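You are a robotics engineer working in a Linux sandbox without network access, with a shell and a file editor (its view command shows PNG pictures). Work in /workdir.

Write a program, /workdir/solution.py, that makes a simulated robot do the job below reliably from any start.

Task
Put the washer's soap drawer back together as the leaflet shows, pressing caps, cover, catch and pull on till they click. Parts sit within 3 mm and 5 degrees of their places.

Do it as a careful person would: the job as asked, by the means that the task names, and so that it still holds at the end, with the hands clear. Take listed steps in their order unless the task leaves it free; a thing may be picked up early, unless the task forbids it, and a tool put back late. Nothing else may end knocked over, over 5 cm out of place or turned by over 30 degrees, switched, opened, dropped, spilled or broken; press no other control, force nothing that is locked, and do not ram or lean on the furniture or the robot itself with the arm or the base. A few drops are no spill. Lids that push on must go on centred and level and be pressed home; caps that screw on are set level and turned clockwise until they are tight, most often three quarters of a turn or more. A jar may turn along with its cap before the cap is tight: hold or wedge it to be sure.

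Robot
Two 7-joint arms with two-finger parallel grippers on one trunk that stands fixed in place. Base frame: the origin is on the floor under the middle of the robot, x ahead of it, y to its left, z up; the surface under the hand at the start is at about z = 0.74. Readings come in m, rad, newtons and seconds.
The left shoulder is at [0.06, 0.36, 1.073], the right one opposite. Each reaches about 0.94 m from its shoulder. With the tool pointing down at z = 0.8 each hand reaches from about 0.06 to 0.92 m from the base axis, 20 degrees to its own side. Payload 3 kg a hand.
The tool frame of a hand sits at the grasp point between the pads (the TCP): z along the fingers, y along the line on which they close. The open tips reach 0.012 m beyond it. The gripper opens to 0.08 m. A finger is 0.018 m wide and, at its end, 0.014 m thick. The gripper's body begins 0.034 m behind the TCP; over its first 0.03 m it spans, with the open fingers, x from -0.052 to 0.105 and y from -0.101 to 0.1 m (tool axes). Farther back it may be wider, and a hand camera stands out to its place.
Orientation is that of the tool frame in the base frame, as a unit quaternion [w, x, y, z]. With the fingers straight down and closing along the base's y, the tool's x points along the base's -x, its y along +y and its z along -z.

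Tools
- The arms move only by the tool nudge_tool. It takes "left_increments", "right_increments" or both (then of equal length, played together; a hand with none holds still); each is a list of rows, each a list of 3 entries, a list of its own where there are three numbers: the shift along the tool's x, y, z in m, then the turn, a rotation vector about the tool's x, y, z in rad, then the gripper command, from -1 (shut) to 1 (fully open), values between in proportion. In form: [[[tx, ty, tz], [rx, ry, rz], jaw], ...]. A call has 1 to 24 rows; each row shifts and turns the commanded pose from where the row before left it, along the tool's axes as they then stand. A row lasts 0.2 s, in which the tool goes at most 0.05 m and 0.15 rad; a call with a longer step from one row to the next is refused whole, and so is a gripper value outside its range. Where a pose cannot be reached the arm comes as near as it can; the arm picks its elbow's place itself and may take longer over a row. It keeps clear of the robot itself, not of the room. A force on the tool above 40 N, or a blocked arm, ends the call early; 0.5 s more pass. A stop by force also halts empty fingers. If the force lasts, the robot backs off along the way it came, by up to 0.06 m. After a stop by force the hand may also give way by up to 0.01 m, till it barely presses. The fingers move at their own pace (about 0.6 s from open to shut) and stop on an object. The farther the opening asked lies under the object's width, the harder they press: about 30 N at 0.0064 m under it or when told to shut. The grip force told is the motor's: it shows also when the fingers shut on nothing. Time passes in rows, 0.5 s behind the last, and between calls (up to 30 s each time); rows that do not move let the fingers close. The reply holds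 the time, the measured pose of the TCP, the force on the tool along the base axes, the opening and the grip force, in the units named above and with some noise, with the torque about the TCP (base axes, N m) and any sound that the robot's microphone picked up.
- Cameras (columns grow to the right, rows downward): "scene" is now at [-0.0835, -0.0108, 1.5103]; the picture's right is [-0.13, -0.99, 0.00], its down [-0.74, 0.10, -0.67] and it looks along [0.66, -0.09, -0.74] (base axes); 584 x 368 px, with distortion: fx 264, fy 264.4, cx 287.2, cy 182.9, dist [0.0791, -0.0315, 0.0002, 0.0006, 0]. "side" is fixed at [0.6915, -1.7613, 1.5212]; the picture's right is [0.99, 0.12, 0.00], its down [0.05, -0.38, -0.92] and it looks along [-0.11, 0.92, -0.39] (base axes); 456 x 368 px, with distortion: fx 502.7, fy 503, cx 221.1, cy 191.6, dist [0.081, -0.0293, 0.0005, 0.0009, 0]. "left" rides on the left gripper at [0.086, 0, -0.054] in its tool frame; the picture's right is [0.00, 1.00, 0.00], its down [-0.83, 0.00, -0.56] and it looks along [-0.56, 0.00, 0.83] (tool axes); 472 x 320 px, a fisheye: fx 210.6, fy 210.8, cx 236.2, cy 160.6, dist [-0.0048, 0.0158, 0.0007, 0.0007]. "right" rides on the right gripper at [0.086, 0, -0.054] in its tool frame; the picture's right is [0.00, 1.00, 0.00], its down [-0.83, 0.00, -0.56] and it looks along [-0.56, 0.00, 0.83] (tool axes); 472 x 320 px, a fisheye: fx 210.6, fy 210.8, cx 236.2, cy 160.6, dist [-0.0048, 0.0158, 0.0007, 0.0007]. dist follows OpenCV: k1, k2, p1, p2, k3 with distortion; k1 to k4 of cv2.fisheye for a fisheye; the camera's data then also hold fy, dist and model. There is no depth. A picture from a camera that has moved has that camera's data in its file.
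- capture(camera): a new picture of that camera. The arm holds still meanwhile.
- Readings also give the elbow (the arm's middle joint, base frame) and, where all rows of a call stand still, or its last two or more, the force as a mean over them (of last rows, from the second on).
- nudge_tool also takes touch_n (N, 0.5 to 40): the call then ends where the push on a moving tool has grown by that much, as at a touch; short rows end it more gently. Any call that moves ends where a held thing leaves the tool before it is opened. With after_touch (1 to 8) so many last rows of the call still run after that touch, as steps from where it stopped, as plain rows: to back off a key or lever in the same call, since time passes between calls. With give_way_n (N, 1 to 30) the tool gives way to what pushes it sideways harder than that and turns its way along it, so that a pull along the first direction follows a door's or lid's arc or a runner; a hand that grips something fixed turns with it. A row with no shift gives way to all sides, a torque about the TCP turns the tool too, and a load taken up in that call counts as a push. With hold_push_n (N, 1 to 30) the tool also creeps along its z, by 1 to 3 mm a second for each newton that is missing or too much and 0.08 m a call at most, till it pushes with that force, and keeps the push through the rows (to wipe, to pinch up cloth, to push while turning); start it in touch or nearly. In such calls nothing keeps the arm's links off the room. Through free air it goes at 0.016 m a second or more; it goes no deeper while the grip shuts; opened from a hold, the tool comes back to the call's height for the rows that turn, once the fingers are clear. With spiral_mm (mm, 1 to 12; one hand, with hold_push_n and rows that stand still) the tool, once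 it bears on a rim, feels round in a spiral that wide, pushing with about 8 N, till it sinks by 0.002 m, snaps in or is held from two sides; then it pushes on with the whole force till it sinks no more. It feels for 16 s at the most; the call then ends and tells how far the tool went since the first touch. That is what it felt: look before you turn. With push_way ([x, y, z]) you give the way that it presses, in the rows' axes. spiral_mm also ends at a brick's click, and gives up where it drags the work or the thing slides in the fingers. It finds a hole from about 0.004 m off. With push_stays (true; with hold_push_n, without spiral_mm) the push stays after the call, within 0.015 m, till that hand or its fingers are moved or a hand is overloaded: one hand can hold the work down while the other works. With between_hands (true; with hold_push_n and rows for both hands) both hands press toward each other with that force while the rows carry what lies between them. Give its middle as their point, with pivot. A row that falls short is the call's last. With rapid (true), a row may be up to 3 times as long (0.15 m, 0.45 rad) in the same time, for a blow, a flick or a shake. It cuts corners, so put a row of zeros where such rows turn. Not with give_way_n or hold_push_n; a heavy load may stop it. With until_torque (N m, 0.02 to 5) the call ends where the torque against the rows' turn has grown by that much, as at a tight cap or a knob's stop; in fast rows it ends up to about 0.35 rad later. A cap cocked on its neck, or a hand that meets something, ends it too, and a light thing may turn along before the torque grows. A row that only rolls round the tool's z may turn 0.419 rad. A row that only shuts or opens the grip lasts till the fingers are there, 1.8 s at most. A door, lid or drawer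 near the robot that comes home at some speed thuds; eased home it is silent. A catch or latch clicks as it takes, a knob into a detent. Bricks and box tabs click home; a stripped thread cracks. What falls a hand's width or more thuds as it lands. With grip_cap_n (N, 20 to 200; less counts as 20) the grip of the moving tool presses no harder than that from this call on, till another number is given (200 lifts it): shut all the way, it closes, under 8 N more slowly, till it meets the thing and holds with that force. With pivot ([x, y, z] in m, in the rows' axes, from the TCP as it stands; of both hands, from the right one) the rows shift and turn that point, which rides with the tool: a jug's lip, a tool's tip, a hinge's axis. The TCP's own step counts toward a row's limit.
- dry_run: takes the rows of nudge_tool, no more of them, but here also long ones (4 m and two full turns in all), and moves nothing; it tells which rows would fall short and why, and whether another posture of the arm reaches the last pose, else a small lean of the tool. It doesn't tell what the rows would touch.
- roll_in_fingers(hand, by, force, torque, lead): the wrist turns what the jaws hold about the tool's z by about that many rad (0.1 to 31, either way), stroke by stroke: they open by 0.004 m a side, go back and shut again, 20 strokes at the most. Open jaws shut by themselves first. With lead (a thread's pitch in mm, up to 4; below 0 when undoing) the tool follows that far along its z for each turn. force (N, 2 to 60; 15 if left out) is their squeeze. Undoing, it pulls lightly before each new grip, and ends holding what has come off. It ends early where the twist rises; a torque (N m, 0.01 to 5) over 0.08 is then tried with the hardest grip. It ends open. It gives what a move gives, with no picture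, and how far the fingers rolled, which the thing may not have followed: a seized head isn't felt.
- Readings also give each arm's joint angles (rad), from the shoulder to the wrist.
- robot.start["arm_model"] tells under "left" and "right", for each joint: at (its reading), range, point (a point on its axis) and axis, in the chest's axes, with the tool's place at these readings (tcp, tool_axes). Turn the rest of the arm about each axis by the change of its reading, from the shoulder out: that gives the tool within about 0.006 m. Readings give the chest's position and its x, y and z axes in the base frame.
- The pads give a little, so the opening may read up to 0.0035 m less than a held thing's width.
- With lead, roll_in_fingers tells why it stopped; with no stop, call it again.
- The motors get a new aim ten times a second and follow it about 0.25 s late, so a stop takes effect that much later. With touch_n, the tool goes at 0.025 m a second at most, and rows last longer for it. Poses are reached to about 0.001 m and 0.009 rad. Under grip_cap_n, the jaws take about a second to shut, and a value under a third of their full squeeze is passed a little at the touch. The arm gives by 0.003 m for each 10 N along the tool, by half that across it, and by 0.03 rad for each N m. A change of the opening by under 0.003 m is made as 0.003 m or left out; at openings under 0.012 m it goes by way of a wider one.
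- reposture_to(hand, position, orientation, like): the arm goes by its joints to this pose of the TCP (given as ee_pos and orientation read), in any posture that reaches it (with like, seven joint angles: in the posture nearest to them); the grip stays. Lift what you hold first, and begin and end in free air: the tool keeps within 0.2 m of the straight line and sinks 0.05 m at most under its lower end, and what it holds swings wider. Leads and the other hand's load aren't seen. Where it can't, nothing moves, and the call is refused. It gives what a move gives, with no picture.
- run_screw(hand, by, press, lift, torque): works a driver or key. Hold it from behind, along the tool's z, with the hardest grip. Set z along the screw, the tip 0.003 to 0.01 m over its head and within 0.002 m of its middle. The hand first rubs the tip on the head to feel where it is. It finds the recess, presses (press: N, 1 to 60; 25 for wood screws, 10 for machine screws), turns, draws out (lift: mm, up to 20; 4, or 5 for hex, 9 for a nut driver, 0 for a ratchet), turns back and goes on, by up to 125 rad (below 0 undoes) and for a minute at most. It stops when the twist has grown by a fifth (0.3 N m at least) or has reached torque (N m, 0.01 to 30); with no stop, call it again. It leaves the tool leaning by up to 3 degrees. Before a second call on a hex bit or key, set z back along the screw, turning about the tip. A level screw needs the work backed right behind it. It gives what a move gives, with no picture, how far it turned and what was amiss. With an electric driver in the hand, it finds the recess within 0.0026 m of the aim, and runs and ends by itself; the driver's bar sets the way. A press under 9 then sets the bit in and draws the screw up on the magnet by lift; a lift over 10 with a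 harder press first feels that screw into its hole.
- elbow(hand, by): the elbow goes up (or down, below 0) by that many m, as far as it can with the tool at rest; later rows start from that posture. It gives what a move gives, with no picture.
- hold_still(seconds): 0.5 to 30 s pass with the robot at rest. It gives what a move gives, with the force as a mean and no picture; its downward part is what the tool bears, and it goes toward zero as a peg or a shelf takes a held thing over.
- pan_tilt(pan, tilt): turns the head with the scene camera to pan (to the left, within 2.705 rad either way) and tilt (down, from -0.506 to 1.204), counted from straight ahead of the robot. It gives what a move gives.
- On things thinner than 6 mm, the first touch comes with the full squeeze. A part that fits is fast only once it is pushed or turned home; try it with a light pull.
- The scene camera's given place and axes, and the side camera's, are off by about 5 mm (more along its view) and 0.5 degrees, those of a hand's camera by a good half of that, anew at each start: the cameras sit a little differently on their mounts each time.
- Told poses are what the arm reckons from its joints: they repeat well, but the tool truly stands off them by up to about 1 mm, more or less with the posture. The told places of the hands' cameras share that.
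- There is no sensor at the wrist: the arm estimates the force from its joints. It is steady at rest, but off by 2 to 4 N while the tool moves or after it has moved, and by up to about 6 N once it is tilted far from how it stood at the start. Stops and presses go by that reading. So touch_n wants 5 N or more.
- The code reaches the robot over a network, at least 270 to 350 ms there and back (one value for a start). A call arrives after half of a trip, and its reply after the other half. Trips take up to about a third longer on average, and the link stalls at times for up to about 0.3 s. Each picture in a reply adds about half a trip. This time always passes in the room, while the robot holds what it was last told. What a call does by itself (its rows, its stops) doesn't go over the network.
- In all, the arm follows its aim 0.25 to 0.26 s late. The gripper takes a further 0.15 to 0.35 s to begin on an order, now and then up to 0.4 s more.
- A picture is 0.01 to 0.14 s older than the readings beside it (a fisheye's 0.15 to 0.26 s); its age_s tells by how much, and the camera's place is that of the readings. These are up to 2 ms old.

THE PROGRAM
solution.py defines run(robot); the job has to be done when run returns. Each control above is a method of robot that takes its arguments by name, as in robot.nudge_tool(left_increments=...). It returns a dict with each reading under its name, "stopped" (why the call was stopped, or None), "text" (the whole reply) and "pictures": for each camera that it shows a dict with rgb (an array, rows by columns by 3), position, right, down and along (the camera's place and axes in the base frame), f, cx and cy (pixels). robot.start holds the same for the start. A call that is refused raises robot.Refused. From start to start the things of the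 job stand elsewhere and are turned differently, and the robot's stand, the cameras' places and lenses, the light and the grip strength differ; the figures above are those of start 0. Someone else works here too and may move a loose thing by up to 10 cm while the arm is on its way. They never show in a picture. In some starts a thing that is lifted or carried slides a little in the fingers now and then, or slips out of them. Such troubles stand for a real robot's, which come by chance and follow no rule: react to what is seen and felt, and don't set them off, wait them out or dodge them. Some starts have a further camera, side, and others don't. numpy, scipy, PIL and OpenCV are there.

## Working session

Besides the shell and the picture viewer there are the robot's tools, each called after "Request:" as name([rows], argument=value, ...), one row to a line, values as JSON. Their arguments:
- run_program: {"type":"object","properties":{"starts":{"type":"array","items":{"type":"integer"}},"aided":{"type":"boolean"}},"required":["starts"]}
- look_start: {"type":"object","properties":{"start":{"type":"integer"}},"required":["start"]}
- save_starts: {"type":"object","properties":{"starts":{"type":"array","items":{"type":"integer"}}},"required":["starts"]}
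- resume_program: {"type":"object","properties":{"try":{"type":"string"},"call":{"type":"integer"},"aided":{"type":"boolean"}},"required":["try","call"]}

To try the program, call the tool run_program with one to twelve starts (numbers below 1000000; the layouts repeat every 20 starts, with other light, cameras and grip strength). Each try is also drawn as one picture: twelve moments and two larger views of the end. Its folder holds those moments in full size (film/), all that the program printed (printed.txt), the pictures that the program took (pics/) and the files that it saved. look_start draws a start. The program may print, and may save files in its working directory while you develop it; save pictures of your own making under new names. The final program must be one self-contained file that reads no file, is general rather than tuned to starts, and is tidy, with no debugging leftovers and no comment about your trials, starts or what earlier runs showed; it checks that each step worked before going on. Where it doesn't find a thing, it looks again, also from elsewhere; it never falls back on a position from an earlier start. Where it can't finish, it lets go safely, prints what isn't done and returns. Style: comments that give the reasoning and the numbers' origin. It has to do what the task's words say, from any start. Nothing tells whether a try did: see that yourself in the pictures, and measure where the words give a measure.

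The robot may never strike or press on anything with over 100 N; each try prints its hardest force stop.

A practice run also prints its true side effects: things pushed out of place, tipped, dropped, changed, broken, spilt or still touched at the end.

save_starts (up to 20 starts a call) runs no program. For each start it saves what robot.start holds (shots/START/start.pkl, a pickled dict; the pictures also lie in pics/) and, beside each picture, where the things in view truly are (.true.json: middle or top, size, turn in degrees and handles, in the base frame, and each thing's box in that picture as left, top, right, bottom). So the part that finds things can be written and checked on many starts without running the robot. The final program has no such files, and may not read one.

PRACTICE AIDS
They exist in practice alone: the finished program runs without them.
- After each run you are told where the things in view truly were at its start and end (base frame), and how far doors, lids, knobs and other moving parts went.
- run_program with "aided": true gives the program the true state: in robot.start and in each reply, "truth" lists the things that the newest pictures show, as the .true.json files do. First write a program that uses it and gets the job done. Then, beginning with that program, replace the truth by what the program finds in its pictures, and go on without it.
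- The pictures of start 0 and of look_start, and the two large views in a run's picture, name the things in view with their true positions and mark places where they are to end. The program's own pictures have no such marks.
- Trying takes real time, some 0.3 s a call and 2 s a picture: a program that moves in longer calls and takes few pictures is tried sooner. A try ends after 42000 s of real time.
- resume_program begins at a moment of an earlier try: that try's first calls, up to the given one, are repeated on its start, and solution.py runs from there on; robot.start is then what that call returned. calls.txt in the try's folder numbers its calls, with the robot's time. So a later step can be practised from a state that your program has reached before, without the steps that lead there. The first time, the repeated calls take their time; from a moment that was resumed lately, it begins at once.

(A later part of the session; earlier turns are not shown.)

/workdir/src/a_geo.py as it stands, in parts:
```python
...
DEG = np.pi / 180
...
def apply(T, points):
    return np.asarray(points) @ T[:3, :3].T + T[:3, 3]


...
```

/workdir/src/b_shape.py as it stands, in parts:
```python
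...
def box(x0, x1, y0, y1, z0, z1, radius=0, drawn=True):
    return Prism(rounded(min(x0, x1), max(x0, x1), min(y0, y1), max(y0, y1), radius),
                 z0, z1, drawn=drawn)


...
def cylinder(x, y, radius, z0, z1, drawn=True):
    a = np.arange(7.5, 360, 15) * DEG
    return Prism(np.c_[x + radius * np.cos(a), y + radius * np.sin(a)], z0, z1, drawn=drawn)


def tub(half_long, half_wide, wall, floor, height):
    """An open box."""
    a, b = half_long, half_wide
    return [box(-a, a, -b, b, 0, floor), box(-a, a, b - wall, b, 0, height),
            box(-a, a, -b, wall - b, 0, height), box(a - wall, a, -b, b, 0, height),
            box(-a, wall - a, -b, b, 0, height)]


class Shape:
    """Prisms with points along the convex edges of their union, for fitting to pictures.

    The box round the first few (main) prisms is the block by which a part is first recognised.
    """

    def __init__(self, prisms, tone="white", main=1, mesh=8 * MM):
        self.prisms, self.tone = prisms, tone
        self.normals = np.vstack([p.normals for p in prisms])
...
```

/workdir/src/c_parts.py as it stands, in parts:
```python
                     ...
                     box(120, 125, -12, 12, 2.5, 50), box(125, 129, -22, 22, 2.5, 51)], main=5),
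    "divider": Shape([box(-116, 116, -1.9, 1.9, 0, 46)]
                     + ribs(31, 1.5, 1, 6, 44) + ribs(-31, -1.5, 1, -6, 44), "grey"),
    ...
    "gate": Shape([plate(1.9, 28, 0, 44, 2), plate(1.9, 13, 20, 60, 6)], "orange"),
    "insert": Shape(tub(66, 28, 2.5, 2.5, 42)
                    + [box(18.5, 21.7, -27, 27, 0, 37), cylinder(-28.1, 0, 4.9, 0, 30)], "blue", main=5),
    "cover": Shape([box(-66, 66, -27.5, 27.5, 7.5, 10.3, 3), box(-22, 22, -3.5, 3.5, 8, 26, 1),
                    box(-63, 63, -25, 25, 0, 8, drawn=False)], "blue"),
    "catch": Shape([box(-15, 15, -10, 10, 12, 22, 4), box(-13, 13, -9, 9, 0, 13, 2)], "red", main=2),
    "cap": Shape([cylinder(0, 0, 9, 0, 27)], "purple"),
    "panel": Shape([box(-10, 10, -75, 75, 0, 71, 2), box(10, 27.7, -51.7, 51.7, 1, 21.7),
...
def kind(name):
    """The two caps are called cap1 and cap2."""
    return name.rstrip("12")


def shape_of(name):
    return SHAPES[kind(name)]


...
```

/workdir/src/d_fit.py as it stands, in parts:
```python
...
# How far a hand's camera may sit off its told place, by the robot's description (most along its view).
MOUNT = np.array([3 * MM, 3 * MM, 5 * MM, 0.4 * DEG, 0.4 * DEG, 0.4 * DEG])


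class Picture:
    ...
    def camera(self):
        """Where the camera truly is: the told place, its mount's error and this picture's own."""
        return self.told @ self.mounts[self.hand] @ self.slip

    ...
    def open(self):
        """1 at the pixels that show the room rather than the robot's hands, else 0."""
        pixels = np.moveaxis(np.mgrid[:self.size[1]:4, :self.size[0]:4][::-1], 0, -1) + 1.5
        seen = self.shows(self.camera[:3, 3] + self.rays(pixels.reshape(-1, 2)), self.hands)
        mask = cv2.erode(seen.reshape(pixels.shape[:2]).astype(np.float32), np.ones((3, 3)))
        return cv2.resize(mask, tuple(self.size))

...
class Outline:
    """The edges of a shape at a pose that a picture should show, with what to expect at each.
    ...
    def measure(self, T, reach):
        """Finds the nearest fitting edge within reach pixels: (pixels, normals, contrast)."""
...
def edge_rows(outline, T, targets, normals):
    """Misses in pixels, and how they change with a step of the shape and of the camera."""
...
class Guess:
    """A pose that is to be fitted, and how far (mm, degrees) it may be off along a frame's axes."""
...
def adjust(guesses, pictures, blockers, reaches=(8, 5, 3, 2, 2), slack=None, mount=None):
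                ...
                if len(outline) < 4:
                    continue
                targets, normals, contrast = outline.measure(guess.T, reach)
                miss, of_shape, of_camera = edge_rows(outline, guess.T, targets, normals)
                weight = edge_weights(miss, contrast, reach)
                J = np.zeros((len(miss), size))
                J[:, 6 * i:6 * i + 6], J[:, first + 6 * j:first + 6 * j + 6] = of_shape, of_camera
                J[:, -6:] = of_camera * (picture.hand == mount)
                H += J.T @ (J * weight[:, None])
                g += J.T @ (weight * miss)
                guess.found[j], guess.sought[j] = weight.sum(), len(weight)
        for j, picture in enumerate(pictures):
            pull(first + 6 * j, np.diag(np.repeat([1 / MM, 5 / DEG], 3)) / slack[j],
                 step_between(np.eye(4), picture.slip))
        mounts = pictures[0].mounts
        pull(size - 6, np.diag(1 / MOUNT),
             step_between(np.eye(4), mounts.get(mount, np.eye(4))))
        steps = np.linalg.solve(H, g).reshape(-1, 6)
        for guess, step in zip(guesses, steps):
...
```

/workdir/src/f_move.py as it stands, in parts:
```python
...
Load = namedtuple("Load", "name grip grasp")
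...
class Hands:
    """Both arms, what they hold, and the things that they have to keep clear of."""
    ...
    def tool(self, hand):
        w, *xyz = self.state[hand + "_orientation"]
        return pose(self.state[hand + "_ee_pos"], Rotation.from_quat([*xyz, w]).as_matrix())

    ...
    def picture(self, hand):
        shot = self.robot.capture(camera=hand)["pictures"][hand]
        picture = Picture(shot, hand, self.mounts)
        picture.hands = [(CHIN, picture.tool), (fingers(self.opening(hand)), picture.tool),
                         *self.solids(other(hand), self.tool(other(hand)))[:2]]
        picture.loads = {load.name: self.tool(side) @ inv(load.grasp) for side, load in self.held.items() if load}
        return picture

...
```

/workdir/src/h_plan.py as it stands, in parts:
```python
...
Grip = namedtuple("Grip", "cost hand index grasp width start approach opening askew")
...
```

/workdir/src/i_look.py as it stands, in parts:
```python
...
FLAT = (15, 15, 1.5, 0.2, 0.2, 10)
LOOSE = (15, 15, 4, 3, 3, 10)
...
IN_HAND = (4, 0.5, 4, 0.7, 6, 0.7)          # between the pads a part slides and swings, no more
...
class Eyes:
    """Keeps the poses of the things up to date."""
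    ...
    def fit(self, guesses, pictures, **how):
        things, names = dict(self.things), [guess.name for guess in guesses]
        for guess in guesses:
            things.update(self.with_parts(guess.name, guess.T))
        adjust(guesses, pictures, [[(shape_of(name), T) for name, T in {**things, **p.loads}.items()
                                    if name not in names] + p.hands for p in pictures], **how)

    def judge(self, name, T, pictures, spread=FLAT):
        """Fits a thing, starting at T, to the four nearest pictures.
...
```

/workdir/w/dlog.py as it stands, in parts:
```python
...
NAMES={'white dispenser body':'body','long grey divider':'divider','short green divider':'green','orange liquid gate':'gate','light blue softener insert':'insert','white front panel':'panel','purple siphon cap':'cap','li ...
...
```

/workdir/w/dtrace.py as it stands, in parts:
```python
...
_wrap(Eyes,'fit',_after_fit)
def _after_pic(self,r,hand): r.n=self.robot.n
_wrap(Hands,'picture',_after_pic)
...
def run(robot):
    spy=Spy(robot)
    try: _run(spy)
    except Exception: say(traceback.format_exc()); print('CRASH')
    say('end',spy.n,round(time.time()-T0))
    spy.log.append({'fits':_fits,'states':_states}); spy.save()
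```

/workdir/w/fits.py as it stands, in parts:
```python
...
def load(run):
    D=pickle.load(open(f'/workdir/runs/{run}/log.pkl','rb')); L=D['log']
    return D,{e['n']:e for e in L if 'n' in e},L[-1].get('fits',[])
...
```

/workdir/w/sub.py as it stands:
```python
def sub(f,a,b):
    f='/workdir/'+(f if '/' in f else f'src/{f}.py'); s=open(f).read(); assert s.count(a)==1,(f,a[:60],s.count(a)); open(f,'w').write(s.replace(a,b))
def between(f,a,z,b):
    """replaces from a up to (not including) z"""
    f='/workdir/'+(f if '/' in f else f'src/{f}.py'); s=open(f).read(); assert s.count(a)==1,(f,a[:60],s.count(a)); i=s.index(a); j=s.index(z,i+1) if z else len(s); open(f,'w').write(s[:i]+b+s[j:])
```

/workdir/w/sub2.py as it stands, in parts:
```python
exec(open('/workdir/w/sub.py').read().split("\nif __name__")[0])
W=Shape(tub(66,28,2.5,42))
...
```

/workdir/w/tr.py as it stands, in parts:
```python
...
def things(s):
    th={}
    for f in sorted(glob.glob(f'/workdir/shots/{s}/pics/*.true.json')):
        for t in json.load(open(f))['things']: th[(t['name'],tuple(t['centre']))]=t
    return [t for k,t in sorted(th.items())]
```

```bash
cd /workdir && cat > w/t7.py <<'E'
exec(open('/workdir/w/rp.py').read())
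D,calls,fits=load('013_start7')
for s in D['log'][-1]['states']:
    if s['n'] in (247,268,288,311,267,266,287,289): print(s['n'],{k:np.round(apply(T,shape_of(k).middle),3).tolist() for k,T in s['things'].items() if k in('cap1','cap2','pull','catch','body','rack','cover','panel')})
for n in (251,272,292): print(n,[(NAMES[t['name']],t['centre']) for t in calls[n]['out'].get('truth',[]) if NAMES[t['name']] in('cap','pull','catch')])
print([s['n'] for s in D['log'][-1]['states']])
E
python3 w/t7.py; python3 w/fits.py 013_start7 251:100 292:120
```

```text
247 {'body': [0.58, 0.015, 0.765], 'rack': [0.676, 0.301, 0.742], 'panel': [0.537, -0.546, 0.775], 'cover': [0.696, -0.369, 0.754], 'catch': [0.741, -0.199, 0.75], 'pull': [0.77, -0.029, 0.749], 'cap1': [0.693, -0.018, 0.748], 'cap2': [0.693, -0.018, 0.748]}
268 {'body': [0.58, 0.015, 0.765], 'rack': [0.676, 0.301, 0.742], 'panel': [0.537, -0.546, 0.775], 'cover': [0.696, -0.369, 0.754], 'catch': [0.741, -0.199, 0.75], 'cap1': [0.693, -0.018, 0.747], 'cap2': [0.693, -0.018, 0.748], 'pull': [0.46, -0.3, 0.749]}
288 {'body': [0.58, 0.015, 0.765], 'rack': [0.676, 0.301, 0.742], 'panel': [0.537, -0.546, 0.775], 'cover': [0.696, -0.369, 0.754], 'cap1': [0.693, -0.018, 0.747], 'cap2': [0.693, -0.018, 0.748], 'pull': [0.46, -0.3, 0.749], 'catch': [0.38, -0.02, 0.75]}
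311 {'body': [0.579, 0.015, 0.764], 'rack': [0.675, 0.3, 0.742], 'panel': [0.537, -0.546, 0.775], 'cover': [0.696, -0.368, 0.754], 'cap1': [0.692, -0.018, 0.747], 'cap2': [0.692, -0.017, 0.747], 'pull': [0.459, -0.301, 0.749], 'catch': [0.321, -0.015, 0.75]}
251 [('cap', [0.387, 0.008, 0.753]), ('cap', [0.693, -0.018, 0.749]), ('catch', [0.742, -0.198, 0.751]), ('pull', [0.77, -0.029, 0.75])]
272 [('cap', [0.387, 0.008, 0.753]), ('cap', [0.693, -0.018, 0.749]), ('catch', [0.742, -0.198, 0.751]), ('pull', [0.46, -0.302, 0.75])]
292 []
[32, 63, 67, 97, 101, 132, 136, 164, 168, 191, 213, 247, 268, 288, 311, 336, 357, 381, 414, 437, 467, 471, 519, 537, 555, 575, 593, 611, 629, 648, 666, 686, 704, 722, 740]
```

View /workdir/w/m.png

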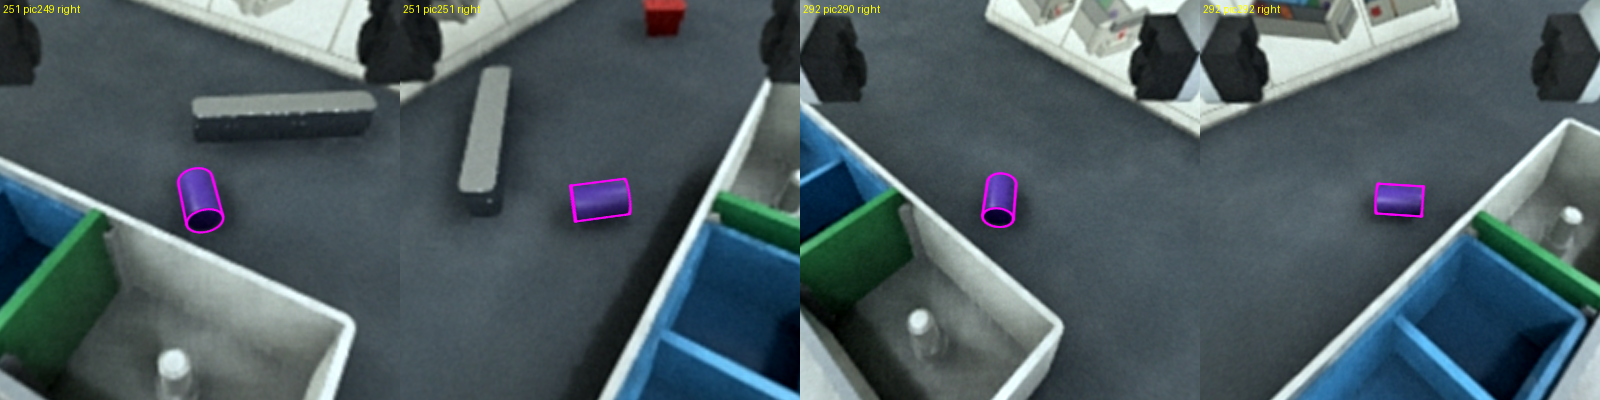

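```bash
cd /workdir && awk '/DONE cap1/{f=1} f{print; n++} n>34{exit}' runs/013_start7/out.txt | cut -c1-250; echo; awk '/pick cover/{f=1} f{print; n++} n>22{exit}' runs/013_start0/out.txt | cut -c1-170;  awk '/pick cover/{f=1} f{print; n++} n>24{exit}' runs/013_start13/out.txt | cut -c1-170
```

```text
[471] DONE cap1 t=1103
  [475] locate cap2 0.38/0.35 moved 122.3 up [0. 0. 1.] 
  [475] off seat 145.6 up -16.0 0.3° clicked False presses 0
[475] pick cap2
  [480] pick fit cap2 moved [0. 0. 0. 0. 0. 0.] sup [0.] [0] 
  [484] sink left 1.0 xy [0.1 0.7] 
  [485] close True 17.8 of 18.0
[486] CARRY cap2 left pitch 0>0 seat askew False width 18 open 24 t=1130
  [488] in fingers 0.02 off nominal [  0.7   0.2   9.1  -0.1 -19.1   0. ] 
  [488] locate body 0.54/0.52 moved 2.7 up [-0. -0.  1.] 
  [493] in fingers 0.05 off nominal [  3.6  -0.1   4.8   0.  -34.6  -0. ] 
  [493] align fit cap2 moved [-0.3 -0.3  2.9 -0.   1.4  0. ] sup [0.02 0.01] [107  57] 
  [493] align fit body moved [ 0.  -0.2 -0.1  0.1 -0.   0.1] sup [0.64 0.55] [460 717] 
  [496] in fingers 0.10 off nominal [  9.7  -0.    3.3   0.  -62.   -0. ] 
  [496] align fit cap2 moved [ 0.3 -0.   3.1  0.  -0.3  0. ] sup [0.13 0.01] [101  37] 
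  [496] align fit body moved [-0.3 -0.1  0.1  0.2  0.   0.1] sup [0.69 0.54] [542 647] 
  [499] in fingers 0.09 off nominal [  9.2   0.1   4.8  -0.  -62.8   0. ] 
  [499] align fit cap2 moved [ 0.1  0.   0.5 -0.  -0.1 -0. ] sup [0.13 0.  ] [99 36] 
  [499] align fit body moved [-0.3 -0.  -0.  -0.   0.1  0.1] sup [0.77 0.57] [699 601] 
  [500] SHORT ['left hand out of reach, approached as far as the arm can: row 1 (row 1: the arm is stretched; short by 0.002 m and 0.052 rad)']
[501] TROUBLE the part or the body is not where it should be in align<insert<advance<fit_part
[519] survey leaflet:0.85/0.00 body:0.76/0.00
[519] survey rack:0.64/0.00 panel:0.91/0.00 cover:0.93/0.00 catch:0.63/0.00 pull:0.90/0.00
[519] CARRY cap2 left pitch 0>0 seat askew False width 18 open 24 t=1233
[520] TROUBLE no clear way in follow<travel<align<insert
[537] survey leaflet:0.80/0.00 body:0.82/0.00
[537] survey rack:0.62/0.00 panel:0.95/0.00 cover:0.94/0.00 catch:0.49/0.40 pull:0.89/0.00
[537] CARRY cap2 left pitch 0>0 seat askew False width 18 open 24 t=1291
[538] TROUBLE no clear way in follow<travel<align<insert
[555] survey leaflet:0.78/0.00 body:0.83/0.00
[555] survey rack:0.64/0.00 panel:0.93/0.00 cover:0.94/0.00 catch:0.62/0.56 pull:0.95/0.00
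[555] CARRY cap2 left pitch 0>0 seat askew False width 18 open 24 t=1355
[556] TROUBLE no clear way in follow<travel<align<insert
[575] survey leaflet:0.85/0.00 body:0.75/0.00
[575] survey rack:0.66/0.00 panel:0.89/0.00 cover:0.94/0.00 catch:0.64/0.00 pull:0.91/0.00

[323] pick cover
  [327] pick fit cover moved [ 0.  -0.5  0.3  0.4  0.  -0. ] sup [0.9] [281] err [-2.2  0.7  0.1]
  [331] sink left 0.1 xy [-0.6  0.1] 
  [332] close True 7.4 of 7.0
[333] CARRY cover right pitch 0>-1 seat askew False width 7 open 31 t=818
  [335] in fingers 0.69 off nominal [-0.5  1.   0.1  0.3 -0.6  0.5] err [-2.2  0.  -0. ]
  [335] locate body 0.85/0.00 moved 2.3 up [-0.  0.  1.] err [-2.2  0.4 -0.8]
  [340] in fingers 0.70 off nominal [-0.5  1.6  0.1  1.1 -0.6  0.4] err [-1.5 -0.4  0.5]
  [340] align fit cover moved [-0.1 -0.1 -0.2  0.1 -0.1  0. ] sup [0.67 0.67] [231 173] err [-1.5 -0.2  0.2]
  [340] align fit body moved [ 0.3 -0.2  0.5  0.  -0.  -0. ] sup [0.9  0.77] [327 820] err [-2.6  0.3 -0.4]
  [340] align fit insert moved [-1.7  1.6  1.5 -0.1  0.1 -0.3] sup [0.35 0.76] [106  77] err [-1.6  0.9  0.2]
  [343] in fingers 0.70 off nominal [-0.1  1.8  0.5  1.4 -0.5  0.4] err [-2.4 -0.2  0.2]
  [343] align fit cover moved [-0.1  0.  -0.1 -0.  -0.  -0. ] sup [0.68 0.68] [233 176] err [-2.3 -0.1  0.1]
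  [343] align fit body moved [-0.1  0.  -0.1  0.  -0.   0. ] sup [0.9  0.77] [326 817] err [-2.5  0.3 -0.5]
  [343] align fit insert moved [-0.  -0.1  0.5  0.  -0.   0.7] sup [0.7 0.8] [92 65] err [-1.6  1.   0.7]
  [346] in fingers 0.69 off nominal [-0.2  1.7  0.3  1.4 -0.6  0.4] err [-2.6 -0.3  0.4]
  [346] align fit cover moved [-0.1  0.  -0.1 -0.4 -0.  -0. ] sup [0.7  0.66] [230 172] err [-2.5 -0.3  0.3]
  [346] align fit body moved [0.1 0.1 0.2 0.1 0.  0. ] sup [0.9  0.77] [327 812] err [-2.5  0.2 -0.3]
  [346] align fit insert moved [ 0.2 -0.1  0.6 -0.1 -0.1  0.3] sup [0.65 0.86] [ 98 130] err [-1.8  0.9  1.2]
  [350] sink left 5.6 xy [ 0.3 -0.1] stop
  [355] sink left 5.5 xy [0.4 0.4] stop
  [360] sink left 5.5 xy [ 0.7 -0.1] stop
  [365] sink left 5.5 xy [0.4 0.1] stop
[440] pick cover
  [444] pick fit cover moved [ 0.2  0.8 -0.1 -0.6 -0.1  0. ] sup [0.85] [280] err [1.2 0.8 1.7]
  [448] sink left 0.1 xy [0.5 0.1] 
  [449] close True 7.5 of 7.0
[450] CARRY cover right pitch 0>0 seat askew False width 7 open 31 t=1057
  [452] in fingers 0.69 off nominal [ 0.5 -0.2  0.5  1.5 -0.5  0.1] err [0.4 0.8 0.6]
  [452] locate body 0.80/0.00 moved 2.1 up [-0. -0.  1.] err [0.8 0.2 0. ]
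  [455] SHORT ['left hand out of reach, approached as far as the arm can: row 16 (row 16: the arm would meet the other arm; short by 0.039 m and 0.087 rad)']
  [458] in fingers 0.75 off nominal [ 1.3 -0.1  0.6  2.1 -0.4  0.3] err [1.2 0.5 0.8]
  [458] align fit cover moved [-0.1  0.  -0.2 -0.1  0.1  0. ] sup [0.71 0.71] [246 170] err [1.1 0.5 0.6]
  [458] align fit body moved [ 0.2  0.1  0.5  0.2  0.2 -0. ] sup [0.84 0.84] [314 875] err [ 0.8 -0.1  0.6]
  [458] align fit insert moved [-1.1  1.1  1.7 -0.1 -0.1  0.5] sup [0.54 0.85] [ 60 148] err [1.7 0.3 1.2]
  [461] in fingers 0.74 off nominal [ 5.6 -0.3  0.   2.1 -1.2  0.3] err [ 0.7 -4.   1.7]
  [461] align fit cover moved [ 0.   0.  -0.1  0.6 -0.2  0.1] sup [0.74 0.42] [250 178] err [ 0.8 -4.   1.7]
  [461] align fit body moved [-0.3 -0.1  0.4  0.2 -0.1  0.1] sup [0.85 0.83] [315 868] err [0.7 0.2 0.9]
  [461] align fit insert moved [-0.  -0.2  0.3 -0.  -0.1  0. ] sup [0.35 0.84] [ 89 139] err [1.6 0.4 1.5]
  [464] in fingers 0.74 off nominal [ 1.5 -0.1  0.3  1.9 -0.4  0.2] err [0.4 0.3 0.8]
  [464] align fit cover moved [ 0.   0.  -0.1 -0.2  0.1 -0. ] sup [0.72 0.73] [246 171] err [0.4 0.4 0.7]
  [464] align fit body moved [ 0.2 -0.1  0.1  0.   0.1 -0.1] sup [0.85 0.83] [315 862] err [ 0.6 -0.   1. ]
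  [464] align fit insert moved [-0.3  0.2  0.1  0.1  0.1 -0.3] sup [0.35 0.77] [186 127] err [1.8 0.6 1.6]
  [466] SHORT ['left hand out of reach, approached as far as the arm can: row 2 (row 2: the arm would meet the other arm; short by 0.039 m and 0.087 rad)']
  [471] sink left 7.5 xy [-0.3  0.3] stop
  [476] sink left 7.5 xy [-0.2  0.1] stop
  [481] sink left 7.1 xy [ 0.4 -0.2] stop
  [486] sink left 2.1 xy [0.8 0.3] stop
```

```bash
cd /workdir && for s in 0 13 19 7; do echo "== $s $(grep mounts runs/013_start$s/out.txt)"; awk '/CARRY/{p=$3" "$4" "$6; k=0} /in fingers/{k++; if(k==2) print p, $0}' runs/013_start$s/out.txt | cut -c1-140 | head -12; done
```

```text
== 0   mounts [ 0.8   0.74  0.08 -0.36  0.27 -0.01] [-3.38 -1.42 -2.35 -0.42 -0.13  0.19] table 0.7394
divider left 2>0   [54] in fingers 0.69 off nominal [-0.9  0.6 -2.2  0.2 -0.7  0.1] err [-0.2 -1.1  1.9]
green left 0>0   [87] in fingers 0.79 off nominal [ 1.3 -0.5 -0.3  0.2  0.7  0.1] err [ 0.6 -0.2  0.4]
gate left 0>0   [123] in fingers 0.89 off nominal [ 0.9 -0.5 -0.1 -0.  -0.3 -0.1] err [ 0.3 -0.4 -0.7]
insert right 0>0   [160] in fingers 0.70 off nominal [-2.5  0.3  1.1 -0.2  0.2  0.3] err [-1.8  0.8 -0.1]
cap1 left 0>1   [214] in fingers 0.49 off nominal [ 0.   0.4 -2.  -0.4  0.1  0. ] err [ 1.6 -2.1 -2.3]
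cap2 left 0>0   [306] in fingers 0.50 off nominal [ 1.5  0.8 -0.5 -0.4 -3.2  0.1] err [ 1.  -1.8 -3.3]
cover right 0>-1   [340] in fingers 0.70 off nominal [-0.5  1.6  0.1  1.1 -0.6  0.4] err [-1.5 -0.4  0.5]
catch right 1>0   [399] in fingers 0.69 off nominal [-0.2  1.4  0.4 -0.1 -1.6  0.6] err [-0.6  2.1 -1.4]
panel right 0>0   [432] in fingers 0.78 off nominal [-2.5  0.2 -0.4 -0.1 -0.1  0.3] err [-1.8  0.8 -1.3]
pull right 0>0   [464] in fingers 0.81 off nominal [-2.4 -0.3 -0.3  0.   0.1  0.1] err [-1.2  0.9 -0.2]
== 13   mounts [-0.49  2.91 -4.3   0.09  0.09 -0.17] [-1.48 -0.15  4.01  0.07  0.12  0.4 ] table 0.7405
divider left 0>0   [56] in fingers 0.76 off nominal [-1.2  0.4 -0.6  0.1 -0.7 -0.1] err [-0.2 -0.1 -0.2]
green left 0>0   [92] in fingers 0.87 off nominal [ 0.5  1.  -0.4  0.4 -0.3 -0. ] err [ 0.6 -0.7  0.4]
gate left 1>0   [127] in fingers 0.90 off nominal [ 2.7  1.  -0.2  0.4 -1.1 -0.3] err [-0.1 -0.2  0.5]
insert right 0>0   [164] in fingers 0.70 off nominal [ 2.4 -0.5 -0.6 -0.3  0.3  0.3] err [1.7 1.1 0.5]
cap1 left 0>1   [219] in fingers 0.74 off nominal [-0.2 -0.5 -1.7  0.7 -0.3  0. ] err [ 1.8 -1.4 -2.8]
cap2 left 0>0   [420] in fingers 0.70 off nominal [-0.6 -0.4 -0.8  0.5  0.2  0. ] err [ 2.2 -1.9 -3.1]
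cover right 0>0   [458] in fingers 0.75 off nominal [ 1.3 -0.1  0.6  2.1 -0.4  0.3] err [1.2 0.5 0.8]
catch right -1>0   [515] in fingers 0.68 off nominal [ 0.  -0.9 -0.   0.4  2.1 -0.3] err [1.2 1.8 0. ]
panel right 0>0   [551] in fingers 0.86 off nominal [ 1.5 -0.5  0.  -0.6 -0.   0.2] err [1.1 0.5 0.5]
pull left 0>0   [590] in fingers 0.70 off nominal [-0.9  1.   0.5 -0.  -0.7  0.2] err [-0.9 -1.1 -1. ]
== 19   mounts [-2.16 -1.78 -1.62  0.08 -0.09  0.33] [-0.29 -4.45 -5.79 -0.46 -0.09  0.18] table 0.7382
divider left 0>0   [54] in fingers 0.66 off nominal [-1.3 -0.1  0.4 -0.2 -0.5  0.3] err [-0.7  0.2  0.8]
green left 0>0   [86] in fingers 0.81 off nominal [ 0.1 -0.3 -0.5 -0.1  0.1  0.2] err [-0.6  0.7  1.7]
gate left 0>0   [121] in fingers 0.83 off nominal [-0.7  0.3  1.3  0.4  0.2 -0.1] err [ 0.3 -0.1 -0. ]
insert right 0>0   [155] in fingers 0.65 off nominal [-1.2 -0.2 -0.7 -0.   0.6  0.1] err [ 0.8 -0.7 -1.1]
cap1 left 0>1   [254] in fingers 0.36 off nominal [-0.8  0.5 -1.8  0.   0.8  0. ] err [-2.6 -0.2 -1. ]
cap1 left 0>1   [282] in fingers 0.47 off nominal [-0.6  1.2 -1.9  0.2  0.5  0. ] err [-2.8  0.3 -1.6]
cap2 left 0>0   [347] in fingers 0.39 off nominal [-0.   0.2 -1.7  0.   0.7  0. ] err [-3.5  0.4 -1.3]
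cover right 0>0   [426] in fingers 0.66 off nominal [ 0.3 -0.1  0.1  0.7 -0.5  0.2] err [-0.8 -1.3 -0.6]
catch right -1>0   [476] in fingers 0.64 off nominal [-0.5 -0.4  1.4 -0.2 -0.5 -0.4] err [ 0.6 -0.7 -2.3]
panel right 0>0   [509] in fingers 0.81 off nominal [ 1.7  0.9 -0.3  0.1 -0.1  0.1] err [-0.9 -0.8 -2.5]
pull left 0>0   [542] in fingers 0.76 off nominal [ 0.3  0.2 -0.1 -0.8 -0.8  0.4] err [-0.3  0.2 -0.4]
== 7   mounts [ 1.55  2.08  1.65 -0.4  -0.09 -0.13] [ 0.57  1.29 -0.69 -0.19  0.18 -0.05] table 0.7390
divider right 0>0   [53] in fingers 0.76 off nominal [-0.9  1.4 -0.3 -0.  -0.7 -0.1] err [-1.3  0.4  0.3]
green left 0>0   [90] in fingers 0.86 off nominal [0.3 0.5 0.7 0.1 0.1 0.3] err [1.  0.8 0.6]
gate left 0>0   [122] in fingers 0.84 off nominal [ 1.1 -0.2  0.   0.2 -0.7 -0. ] err [ 0.4 -0.1 -0.1]
insert left -1>0   [157] in fingers 0.67 off nominal [ 1.  -0.4 -0.1 -0.3  0.5  0.1] err [-0.2  0.5 -0.1]
cap1 right 0>1   [459] in fingers 0.47 off nominal [-0.4 -0.2  0.  -0.4  1.4  0.1] 
cap2 left 0>0   [493] in fingers 0.05 off nominal [  3.6  -0.1   4.8   0.  -34.6  -0. ] 
```

```bash
cd /workdir && cat > w/rp2.py <<'E'
"""faithful replay of logged pictures"""
exec(open('/workdir/w/rp.py').read())
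class Replay:
    def __init__(s,run):
        s.D,s.calls,s.fits=load(run); s.start=s.D['start']; s.states=s.D['log'][-1].get('states',[]); s.snaps=s.D['log'][-1].get('snaps',{})
        s.h=Hands(s); s.E=Eyes(s.h); s.last={}; st=s.start
        for n,e in s.calls.items():
            if e['call']!='capture' and 'left_opening' in e['out']: st=e['out']
            s.last[n]=st
    def capture(s,camera): return s.calls[s.at]['out']
    def goto(s,n):
        """the state that the program had when it took picture n"""
        p=s.snaps[n]; h=s.h; h.things.clear(); h.things.update(p['things']); h.mounts.update(p['mounts']); h.table=p['table']; h.asked=dict(p['asked'])
        h.held={k:v and Load(v[0],Grip(*v[1]),v[2]) for k,v in p['held'].items()}; s.E.fitted=dict(p['fitted']); s.E.facing=p['facing']; h.state=s.last[n]
    def pic(s,n):
        s.at=n; s.h.state=s.last[n]; p=s.h.picture(s.calls[n]['kw']['camera']); p.n=n; return p
    def use(s,f):
        h=s.h; h.things.clear(); h.things.update(f['things']); h.mounts.update(f['mounts']); h.table=f['table']
        st=[t for t in s.states if t['n']<f['n']]
        if st: s.E.fitted=dict(st[-1]['fitted']); s.E.facing=st[-1]['facing']
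        return [s.pic(n) for n,_,_ in f['pics']]
    def err(s,n,name,T):
        Us=[t['centre'] for t in s.calls[n]['out'].get('truth',[]) if NAMES.get(t['name'])==kind(name)]
        if not Us: return None
        return min((apply(T,shape_of(name).middle)-U for U in Us),key=np.linalg.norm)*1e3
E
python3 - <<'E'
exec(open('/workdir/w/sub.py').read())
sub('w/dtrace.py',"def _after_pic(self,r,hand): r.n=self.robot.n","""_snaps={}
def _after_pic(self,r,hand):
    r.n=self.robot.n; h,e=self,_J[0].eyes
    _snaps[r.n]=dict(things=dict(h.things),held={k:v and (v.name,tuple(v.grip),v.grasp) for k,v in h.held.items()},asked=dict(h.asked),table=h.table,mounts=dict(h.mounts),fitted=dict(e.fitted),facing=e.facing)""")
sub('w/dtrace.py',"{'fits':_fits,'states':_states}","{'fits':_fits,'states':_states,'snaps':_snaps}")
sub('d_fit',"""                H += J.T @ (J * weight[:, None])
                g += J.T @ (weight * miss)
""","""                # Shading makes a whole silhouette read a little wide or narrow, which must not be
                # taken for nearness: this takes such a swell, of about SWELL pixels, out again.
                rim = weight * outline.free
                lever = J.T @ rim / (rim.sum() + SWELL ** -2)
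                H += J.T @ (J * weight[:, None]) - np.outer(lever, J.T @ rim)
                g += J.T @ (weight * miss) - lever * (rim @ miss)
""")
sub('d_fit',"""0.4 * DEG, 0.4 * DEG, 0.4 * DEG])
""","""0.4 * DEG, 0.4 * DEG, 0.4 * DEG])
SWELL = 0.5
""")
E
cat > w/t8.py <<'E'
"""refit logged locate / align fits under variants"""
exec(open('/workdir/w/rp2.py').read())
from collections import defaultdict
runs=['013_start0','013_start13','013_start19','013_start7','012_start13','012_start19']
Rs=[Replay(r) for r in runs]
def go():
    res=defaultdict(list)
    for R in Rs:
        for f in R.fits:
            name,T=f['items'][0]; n=f['n']
            e0=R.err(n,name,T)
            if e0 is None or np.abs(e0).max()>8: continue
            if len(f['items'])>=2:
                P=R.use(f); hand=P[0].hand; tool=R.h.tool(hand)
                G=[Guess(name,T,IN_HAND,tool),Guess('body',f['items'][1][1],FLAT)]+[Guess(m,B,(1.5,1.5,1,.3,.3,1)) for m,B in f['items'][2:]]
                R.E.fit(G,P,reaches=(5,3,2,2,2,2),slack=(0.2,2))
                eb=R.err(n,G[-1].name,G[-1].T)
                if eb is None: continue
                res['align',kind(name)].append(np.r_[(R.err(n,name,G[0].T)-eb)@tool[:3,:3],G[0].support])
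            elif len(f['pics'])==2 and name in f['things'] and name!='body':
                P=R.use(f); s=R.E.judge(name,T,P,LOOSE)
                if s.T is None: continue
                res['locate',kind(name)].append(np.r_[R.err(n,name,s.T),s.merit])
    for k in sorted(res): v=np.array(res[k]); print(k,len(v),'mean',v.mean(0),'sd',v.std(0))
for SWELL in map(float,sys.argv[1:]): print(SWELL); go()
E
(python3 w/t8.py 0.001 > /tmp/a.txt & python3 w/t8.py 0.7 > /tmp/b.txt; wait); cat /tmp/a.txt /tmp/b.txt
```

```text
0.001
('align', 'cap') 11 mean [-0.76  0.17  0.62  0.49] sd [0.64 0.43 0.67 0.11]
('align', 'catch') 4 mean [-0.59 -0.45 -0.32  0.66] sd [0.42 0.41 0.73 0.02]
('align', 'cover') 8 mean [ 0.94 -0.24  0.88  0.66] sd [1.37 0.83 0.36 0.03]
('align', 'divider') 19 mean [-0.16  0.22 -0.98  0.67] sd [0.43 0.59 1.63 0.1 ]
('align', 'gate') 10 mean [ 0.18  0.01 -0.35  0.87] sd [0.47 0.46 0.43 0.03]
('align', 'green') 11 mean [ 0.03  0.46 -0.36  0.82] sd [0.72 0.34 0.25 0.04]
('align', 'insert') 4 mean [-0.18 -0.45 -0.68  0.68] sd [0.32 0.43 0.24 0.02]
('align', 'panel') 3 mean [-0.95  0.73  0.12  0.81] sd [0.28 1.04 0.81 0.03]
('align', 'pull') 3 mean [0.11 0.55 0.09 0.76] sd [0.21 0.25 0.24 0.05]
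('locate', 'cap') 30 mean [ 0.48  0.   -2.71  0.72] sd [1.54 1.41 1.08 0.09]
('locate', 'catch') 6 mean [ 0.42  0.65 -0.95  0.82] sd [1.36 0.75 0.94 0.01]
('locate', 'cover') 7 mean [-0.44 -0.02  0.46  0.8 ] sd [1.29 0.84 0.98 0.04]
('locate', 'divider') 18 mean [0.68 0.19 1.07 0.67] sd [1.45 1.02 1.72 0.06]
('locate', 'gate') 12 mean [-0.27 -0.07 -0.53  0.76] sd [0.83 0.62 0.7  0.04]
('locate', 'green') 12 mean [ 0.1   0.13 -0.26  0.72] sd [0.76 0.85 0.72 0.06]
('locate', 'insert') 10 mean [ 0.07  0.63 -1.09  0.73] sd [1.6  0.98 1.36 0.08]
('locate', 'panel') 6 mean [ 0.09  0.55 -0.41  0.84] sd [1.22 0.71 0.93 0.02]
('locate', 'pull') 22 mean [ 0.09 -0.33 -0.97  0.77] sd [0.89 1.15 0.98 0.06]
0.7
('align', 'cap') 11 mean [ 0.01  0.11 -0.22  0.48] sd [0.67 0.39 0.63 0.09]
('align', 'catch') 4 mean [-0.48 -0.39 -0.7   0.66] sd [0.47 0.27 0.62 0.03]
('align', 'cover') 8 mean [ 0.42 -0.28  1.51  0.51] sd [1.6  0.68 1.15 0.06]
('align', 'divider') 19 mean [-0.21  0.22 -1.1   0.66] sd [0.47 0.55 1.73 0.1 ]
('align', 'gate') 10 mean [-0.01  0.01 -0.72  0.86] sd [0.5  0.49 0.42 0.02]
('align', 'green') 11 mean [ 0.31  0.46 -0.99  0.8 ] sd [0.74 0.33 0.23 0.05]
('align', 'insert') 4 mean [-0.56 -0.75 -1.09  0.61] sd [0.59 0.52 0.25 0.05]
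('align', 'panel') 3 mean [-0.33  0.84 -1.21  0.8 ] sd [0.4  1.06 0.64 0.04]
('align', 'pull') 3 mean [0.12 0.51 0.09 0.75] sd [0.29 0.29 0.2  0.05]
('locate', 'cap') 30 mean [ 0.07  0.2  -0.89  0.67] sd [1.11 0.87 0.82 0.1 ]
('locate', 'catch') 6 mean [ 0.21  0.46 -0.45  0.81] sd [1.39 0.67 0.86 0.01]
('locate', 'cover') 7 mean [-0.26  0.16 -0.45  0.77] sd [1.37 0.73 0.98 0.04]
('locate', 'divider') 18 mean [-0.43 -0.05 -0.99  0.68] sd [1.09 0.95 1.57 0.06]
('locate', 'gate') 12 mean [-0.36 -0.32 -1.05  0.74] sd [0.87 0.61 0.75 0.04]
('locate', 'green') 12 mean [-0.14 -0.31 -1.    0.71] sd [0.73 0.7  0.66 0.04]
('locate', 'insert') 10 mean [ 0.19  0.56 -2.24  0.73] sd [1.6  1.27 1.65 0.07]
('locate', 'panel') 6 mean [ 0.01  0.41 -0.22  0.84] sd [1.23 0.72 1.   0.02]
('locate', 'pull') 22 mean [ 0.17 -0.3  -1.37  0.75] sd [0.84 1.39 0.69 0.06]
```

```bash
cd /workdir && cat > w/t9.py <<'E'
"""residuals by edge for one part, after a refit with swell"""
exec(open('/workdir/w/rp2.py').read())
from collections import defaultdict
runs=['013_start0','013_start13','013_start19','013_start7','012_start13','012_start19']
SWELL=1.0
part=sys.argv[1]; res=defaultdict(list); sw=[]
for R in map(Replay,runs):
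    for f in R.fits:
        name,T=f['items'][0]; n=f['n']
        if kind(name)!=part: continue
        e0=R.err(n,name,T)
        if e0 is None or np.abs(e0).max()>8 or len(f['pics'])!=2: continue
        P=R.use(f)
        if len(f['items'])>=2:
            tool=R.h.tool(P[0].hand); G=[Guess(name,T,IN_HAND,tool),Guess('body',f['items'][1][1],FLAT)]
            R.E.fit(G,P,reaches=(5,3,2,2,2,2),slack=(0.2,2))
        elif name in f['things']:
            G=[Guess(name,T,FLAT)]; R.E.fit(G,P,reaches=(5,3,2,2,2,2),slack=(0.4,0.4))
        else: continue
        T=G[0].T
        for p in P:
            o=Outline(shape_of(name),T,p,[(shape_of(m),B) for m,B in R.h.things.items() if m!=name]+p.hands)
            if len(o)<10: continue
            tg,nr,con=o.measure(T,2); miss,_,_=edge_rows(o,T,tg,nr); w=np.clip((con-3)/8,0,1)
            d=np.linalg.norm(apply(T,o.points)-p.camera[:3,3],axis=1); mm=miss*d/0.21
            if (w*o.free).sum()>5: sw.append((d.mean(),np.average(miss,weights=w*o.free)))
            for e in np.unique(o.edge):
                for fr in (0,1):
                    k=(o.edge==e)&(o.free==fr)
                    if w[k].sum()>(3 if part!='cap' else .5):
                        pts=shape_of(name).points[shape_of(name).edge==e]*1e3
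                        key=(tuple(np.round(np.abs(pts.mean(0)),0)),fr) if part!='cap' else (round(pts[:,2].mean()),fr)
                        res[key].append(np.average(mm[k],weights=w[k]))
sw=np.array(sw); print(part,'swell px by distance',[(lo,round(sw[(sw[:,0]>lo)&(sw[:,0]<hi),1].mean(),2)) for lo,hi in((0,.14),(.14,.2),(.2,.4)) if ((sw[:,0]>lo)&(sw[:,0]<hi)).any()])
for k in sorted(res):
    if len(res[k])>5: print('  ',[float(v) for v in np.atleast_1d(k[0])],'free' if k[1] else 'inner',len(res[k]),'%.2f +- %.2f'%(np.mean(res[k]),np.std(res[k])))
E
(for p in cap cover catch green; do python3 w/t9.py $p; done > /tmp/a.txt & for p in insert divider gate; do python3 w/t9.py $p; done > /tmp/b.txt; wait); cat /tmp/a.txt /tmp/b.txt
```

```text
cap swell px by distance [(0, np.float64(-0.6)), (0.14, np.float64(-0.53)), (0.2, np.float64(-0.39))]
   [0.0] inner 59 0.07 +- 0.37
   [0.0] free 752 -0.43 +- 0.38
   [14.0] free 155 -0.34 +- 0.38
   [27.0] inner 570 -0.15 +- 0.43
   [27.0] free 847 -0.52 +- 0.36
cover swell px by distance [(0, np.float64(0.88)), (0.14, np.float64(0.3)), (0.2, np.float64(0.28))]
   [0.0, 4.0, 26.0] inner 49 -0.14 +- 0.48
   [0.0, 4.0, 26.0] free 8 1.55 +- 0.74
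   [0.0, 28.0, 10.0] inner 13 0.57 +- 0.60
   [0.0, 28.0, 10.0] free 45 0.47 +- 0.33
   [66.0, 0.0, 8.0] free 19 -0.02 +- 0.41
   [66.0, 0.0, 10.0] inner 12 0.39 +- 0.14
   [66.0, 0.0, 10.0] free 37 0.56 +- 0.58
catch swell px by distance [(0, np.float64(-0.1)), (0.14, np.float64(-0.16)), (0.2, np.float64(0.02))]
   [0.0, 9.0, 0.0] free 14 0.07 +- 0.29
   [0.0, 10.0, 22.0] inner 10 0.13 +- 0.35
   [0.0, 10.0, 22.0] free 20 0.15 +- 0.19
   [11.0, 9.0, 6.0] free 16 -0.11 +- 0.22
   [11.0, 10.0, 17.0] free 18 0.07 +- 0.43
   [13.0, 0.0, 0.0] free 14 -0.58 +- 0.37
   [13.0, 7.0, 6.0] free 11 -0.87 +- 0.46
   [15.0, 0.0, 22.0] inner 7 0.15 +- 0.06
   [15.0, 0.0, 22.0] free 20 0.03 +- 0.22
   [15.0, 6.0, 17.0] free 14 0.08 +- 0.21
green swell px by distance [(0, np.float64(0.32)), (0.14, np.float64(0.22)), (0.2, np.float64(0.25))]
   [0.0, 26.0, 51.0] free 10 0.25 +- 0.16
   [0.0, 28.0, 1.0] free 8 0.51 +- 0.21
   [0.0, 28.0, 50.0] free 7 0.16 +- 0.10
   [2.0, 0.0, 0.0] free 33 0.28 +- 0.32
   [2.0, 0.0, 51.0] inner 38 0.12 +- 0.42
   [2.0, 0.0, 51.0] free 53 0.43 +- 0.45
   [2.0, 28.0, 26.0] free 71 0.06 +- 0.19
insert swell px by distance [(0, np.float64(0.37)), (0.14, np.float64(0.29)), (0.2, np.float64(0.22))]
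   [0.0, 26.0, 42.0] inner 47 0.23 +- 0.46
   [0.0, 28.0, 0.0] free 36 0.34 +- 0.45
   [0.0, 28.0, 42.0] inner 12 0.54 +- 0.33
   [0.0, 28.0, 42.0] free 31 0.46 +- 0.46
   [18.0, 0.0, 37.0] inner 23 0.40 +- 0.21
   [22.0, 0.0, 37.0] inner 23 0.59 +- 0.37
   [64.0, 0.0, 42.0] inner 48 0.05 +- 0.34
   [66.0, 0.0, 0.0] free 28 0.41 +- 0.51
   [66.0, 0.0, 42.0] inner 11 0.52 +- 0.13
   [66.0, 0.0, 42.0] free 38 0.78 +- 0.45
   [66.0, 28.0, 21.0] free 88 -0.70 +- 0.57
divider swell px by distance [(0, np.float64(0.26)), (0.2, np.float64(0.31))]
   [0.0, 2.0, 46.0] inner 111 0.34 +- 0.35
   [0.0, 2.0, 46.0] free 91 0.37 +- 0.36
   [1.0, 2.0, 0.0] free 54 0.38 +- 0.46
   [26.0, 8.0, 22.0] free 18 -0.10 +- 0.42
   [36.0, 8.0, 22.0] free 35 0.09 +- 0.22
   [116.0, 2.0, 23.0] free 72 0.49 +- 0.47
gate swell px by distance [(0, np.float64(0.18)), (0.14, np.float64(0.18)), (0.2, np.float64(0.13))]
   [0.0, 10.0, 59.0] free 17 0.06 +- 0.17
   [0.0, 28.0, 1.0] free 11 -0.10 +- 0.29
   [2.0, 0.0, 0.0] free 36 0.02 +- 0.33
   [2.0, 0.0, 44.0] inner 36 0.26 +- 0.26
   [2.0, 0.0, 44.0] free 52 0.23 +- 0.27
   [2.0, 0.0, 60.0] inner 24 0.36 +- 0.33
   [2.0, 0.0, 60.0] free 28 0.32 +- 0.22
   [2.0, 8.0, 60.0] free 9 0.22 +- 0.20
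   [2.0, 11.0, 58.0] free 24 0.24 +- 0.09
   [2.0, 13.0, 49.0] free 70 0.09 +- 0.25
   [2.0, 13.0, 56.0] free 20 0.27 +- 0.09
   [2.0, 28.0, 22.0] free 67 0.11 +- 0.17
```

```bash
cd /workdir && python3 - <<'E'
exec(open('/workdir/w/sub.py').read())
between('b_shape','def tub(','class Shape','''def tub(half_long, half_wide, wall, floor, height, corner=0):
    """An open box; rounded corners are cut back by corner."""
    a, b, c = half_long, half_wide, corner
    return [box(c - a, a - c, c - b, b - c, 0, floor),
            box(c - a, a - c, b - wall, b, 0, height), box(c - a, a - c, -b, wall - b, 0, height),
            box(a - wall, a, c - b, b - c, 0, height), box(-a, wall - a, c - b, b - c, 0, height)]


''')
sub('c_parts','tub(66, 28, 2.5, 2.5, 42)','tub(66.2, 28.2, 2.7, 2.5, 42.2, 1.4)')
sub('c_parts','box(18.5, 21.7, -27, 27, 0, 37)','box(18.4, 21.9, -27, 27, 0, 37.2)')
sub('c_parts','box(-66, 66, -27.5, 27.5, 7.5, 10.3, 3)','box(-66.3, 66.3, -28, 28, 7.5, 10.4, 3)')
sub('c_parts','cylinder(0, 0, 9, 0, 27)','cylinder(0, 0, 8.65, 0.4, 26.5)')
sub('c_parts','box(-13, 13, -9, 9, 0, 13, 2)','box(-12.3, 12.3, -8.8, 8.8, 0, 13, 2)')
sub('c_parts','box(-116, 116, -1.9, 1.9, 0, 46)','box(-116.3, 116.3, -2, 2, 0, 46.2)')
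E
(python3 w/t8.py 0.001 > /tmp/a.txt & python3 w/t8.py 0.25 > /tmp/b.txt; wait); paste /tmp/a.txt /tmp/b.txt | sed 's/ mean//g; s/  */ /g' | cut -c1-200
```

```text
0.001	0.25
('align', 'cap') 11 [ 0.63 0.09 -0.51 0.54] sd [0.69 0.38 0.28 0.13]	('align', 'cap') 11 [ 0.6 0.09 -0.67 0.53] sd [0.84 0.43 0.36 0.14]
('align', 'catch') 4 [-0.2 -0.52 -0.34 0.7 ] sd [0.2 0.3 0.62 0.02]	('align', 'catch') 4 [-0.25 -0.49 -0.6 0.7 ] sd [0.28 0.22 0.48 0.02]
('align', 'cover') 8 [ 0.52 -0.32 1.47 0.69] sd [1.42 0.67 0.32 0.04]	('align', 'cover') 8 [ 0.78 -0.23 1.39 0.67] sd [1.51 0.61 0.56 0.05]
('align', 'divider') 19 [-0.14 0.17 -0.81 0.69] sd [0.42 0.57 1.54 0.11]	('align', 'divider') 19 [-0.16 0.15 -1.08 0.68] sd [0.44 0.54 1.73 0.12]
('align', 'gate') 10 [ 0.18 0.01 -0.35 0.87] sd [0.47 0.46 0.43 0.03]	('align', 'gate') 10 [ 0.01 0.01 -0.68 0.86] sd [0.5 0.49 0.42 0.02]
('align', 'green') 11 [ 0.03 0.46 -0.36 0.82] sd [0.72 0.34 0.26 0.04]	('align', 'green') 11 [ 0.29 0.46 -0.92 0.81] sd [0.72 0.34 0.23 0.04]
('align', 'insert') 4 [-0.71 -0.47 -0.57 0.73] sd [0.34 0.39 0.32 0.03]	('align', 'insert') 4 [-0.35 -0.79 -1.05 0.73] sd [0.39 0.52 0.28 0.04]
('align', 'panel') 3 [-0.95 0.74 0.13 0.81] sd [0.28 1.04 0.82 0.03]	('align', 'panel') 3 [-0.42 0.93 -1.02 0.81] sd [0.36 0.95 0.69 0.04]
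('align', 'pull') 3 [0.11 0.55 0.09 0.76] sd [0.22 0.25 0.24 0.05]	('align', 'pull') 3 [0.1 0.54 0.07 0.76] sd [0.29 0.27 0.21 0.05]
('locate', 'cap') 30 [ 0.07 0.19 -0.5 0.76] sd [1.04 0.86 0.96 0.09]	('locate', 'cap') 30 [ 0.02 0.21 -0.47 0.76] sd [1.04 0.82 0.82 0.09]
('locate', 'catch') 6 [ 0.22 0.31 -0.51 0.86] sd [1.46 0.66 0.97 0.01]	('locate', 'catch') 6 [ 0.13 0.27 -0.39 0.86] sd [1.42 0.68 0.84 0.01]
('locate', 'cover') 7 [-0.12 0.47 -1.07 0.84] sd [1.31 0.79 0.92 0.02]	('locate', 'cover') 7 [-0.15 0.41 -1.12 0.83] sd [1.32 0.72 0.92 0.02]
('locate', 'divider') 18 [0.3 0.11 0.39 0.69] sd [1.32 0.9 1.65 0.06]	('locate', 'divider') 18 [-0.25 -0.13 -0.84 0.7 ] sd [1.2 0.93 1.51 0.06]
('locate', 'gate') 12 [-0.27 -0.07 -0.53 0.76] sd [0.83 0.62 0.71 0.04]	('locate', 'gate') 12 [-0.3 -0.3 -0.92 0.75] sd [0.82 0.58 0.71 0.04]
('locate', 'green') 12 [ 0.02 0.04 -0.27 0.72] sd [0.73 0.78 0.72 0.05]	('locate', 'green') 12 [-0.02 -0.12 -0.76 0.72] sd [0.73 0.81 0.69 0.05]
('locate', 'insert') 10 [ 0.11 0.54 -1.41 0.78] sd [1.69 1.02 1.26 0.09]	('locate', 'insert') 10 [ 0.16 0.55 -1.88 0.78] sd [1.67 1.2 1.41 0.08]
('locate', 'panel') 6 [ 0.09 0.55 -0.41 0.84] sd [1.22 0.71 0.93 0.02]	('locate', 'panel') 6 [ 0.02 0.43 -0.24 0.84] sd [1.23 0.71 0.98 0.02]
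('locate', 'pull') 22 [ 0.09 -0.33 -0.97 0.77] sd [0.89 1.15 0.98 0.06]	('locate', 'pull') 22 [ 0.17 -0.31 -1.3 0.76] sd [0.82 1.33 0.67 0.06]
```

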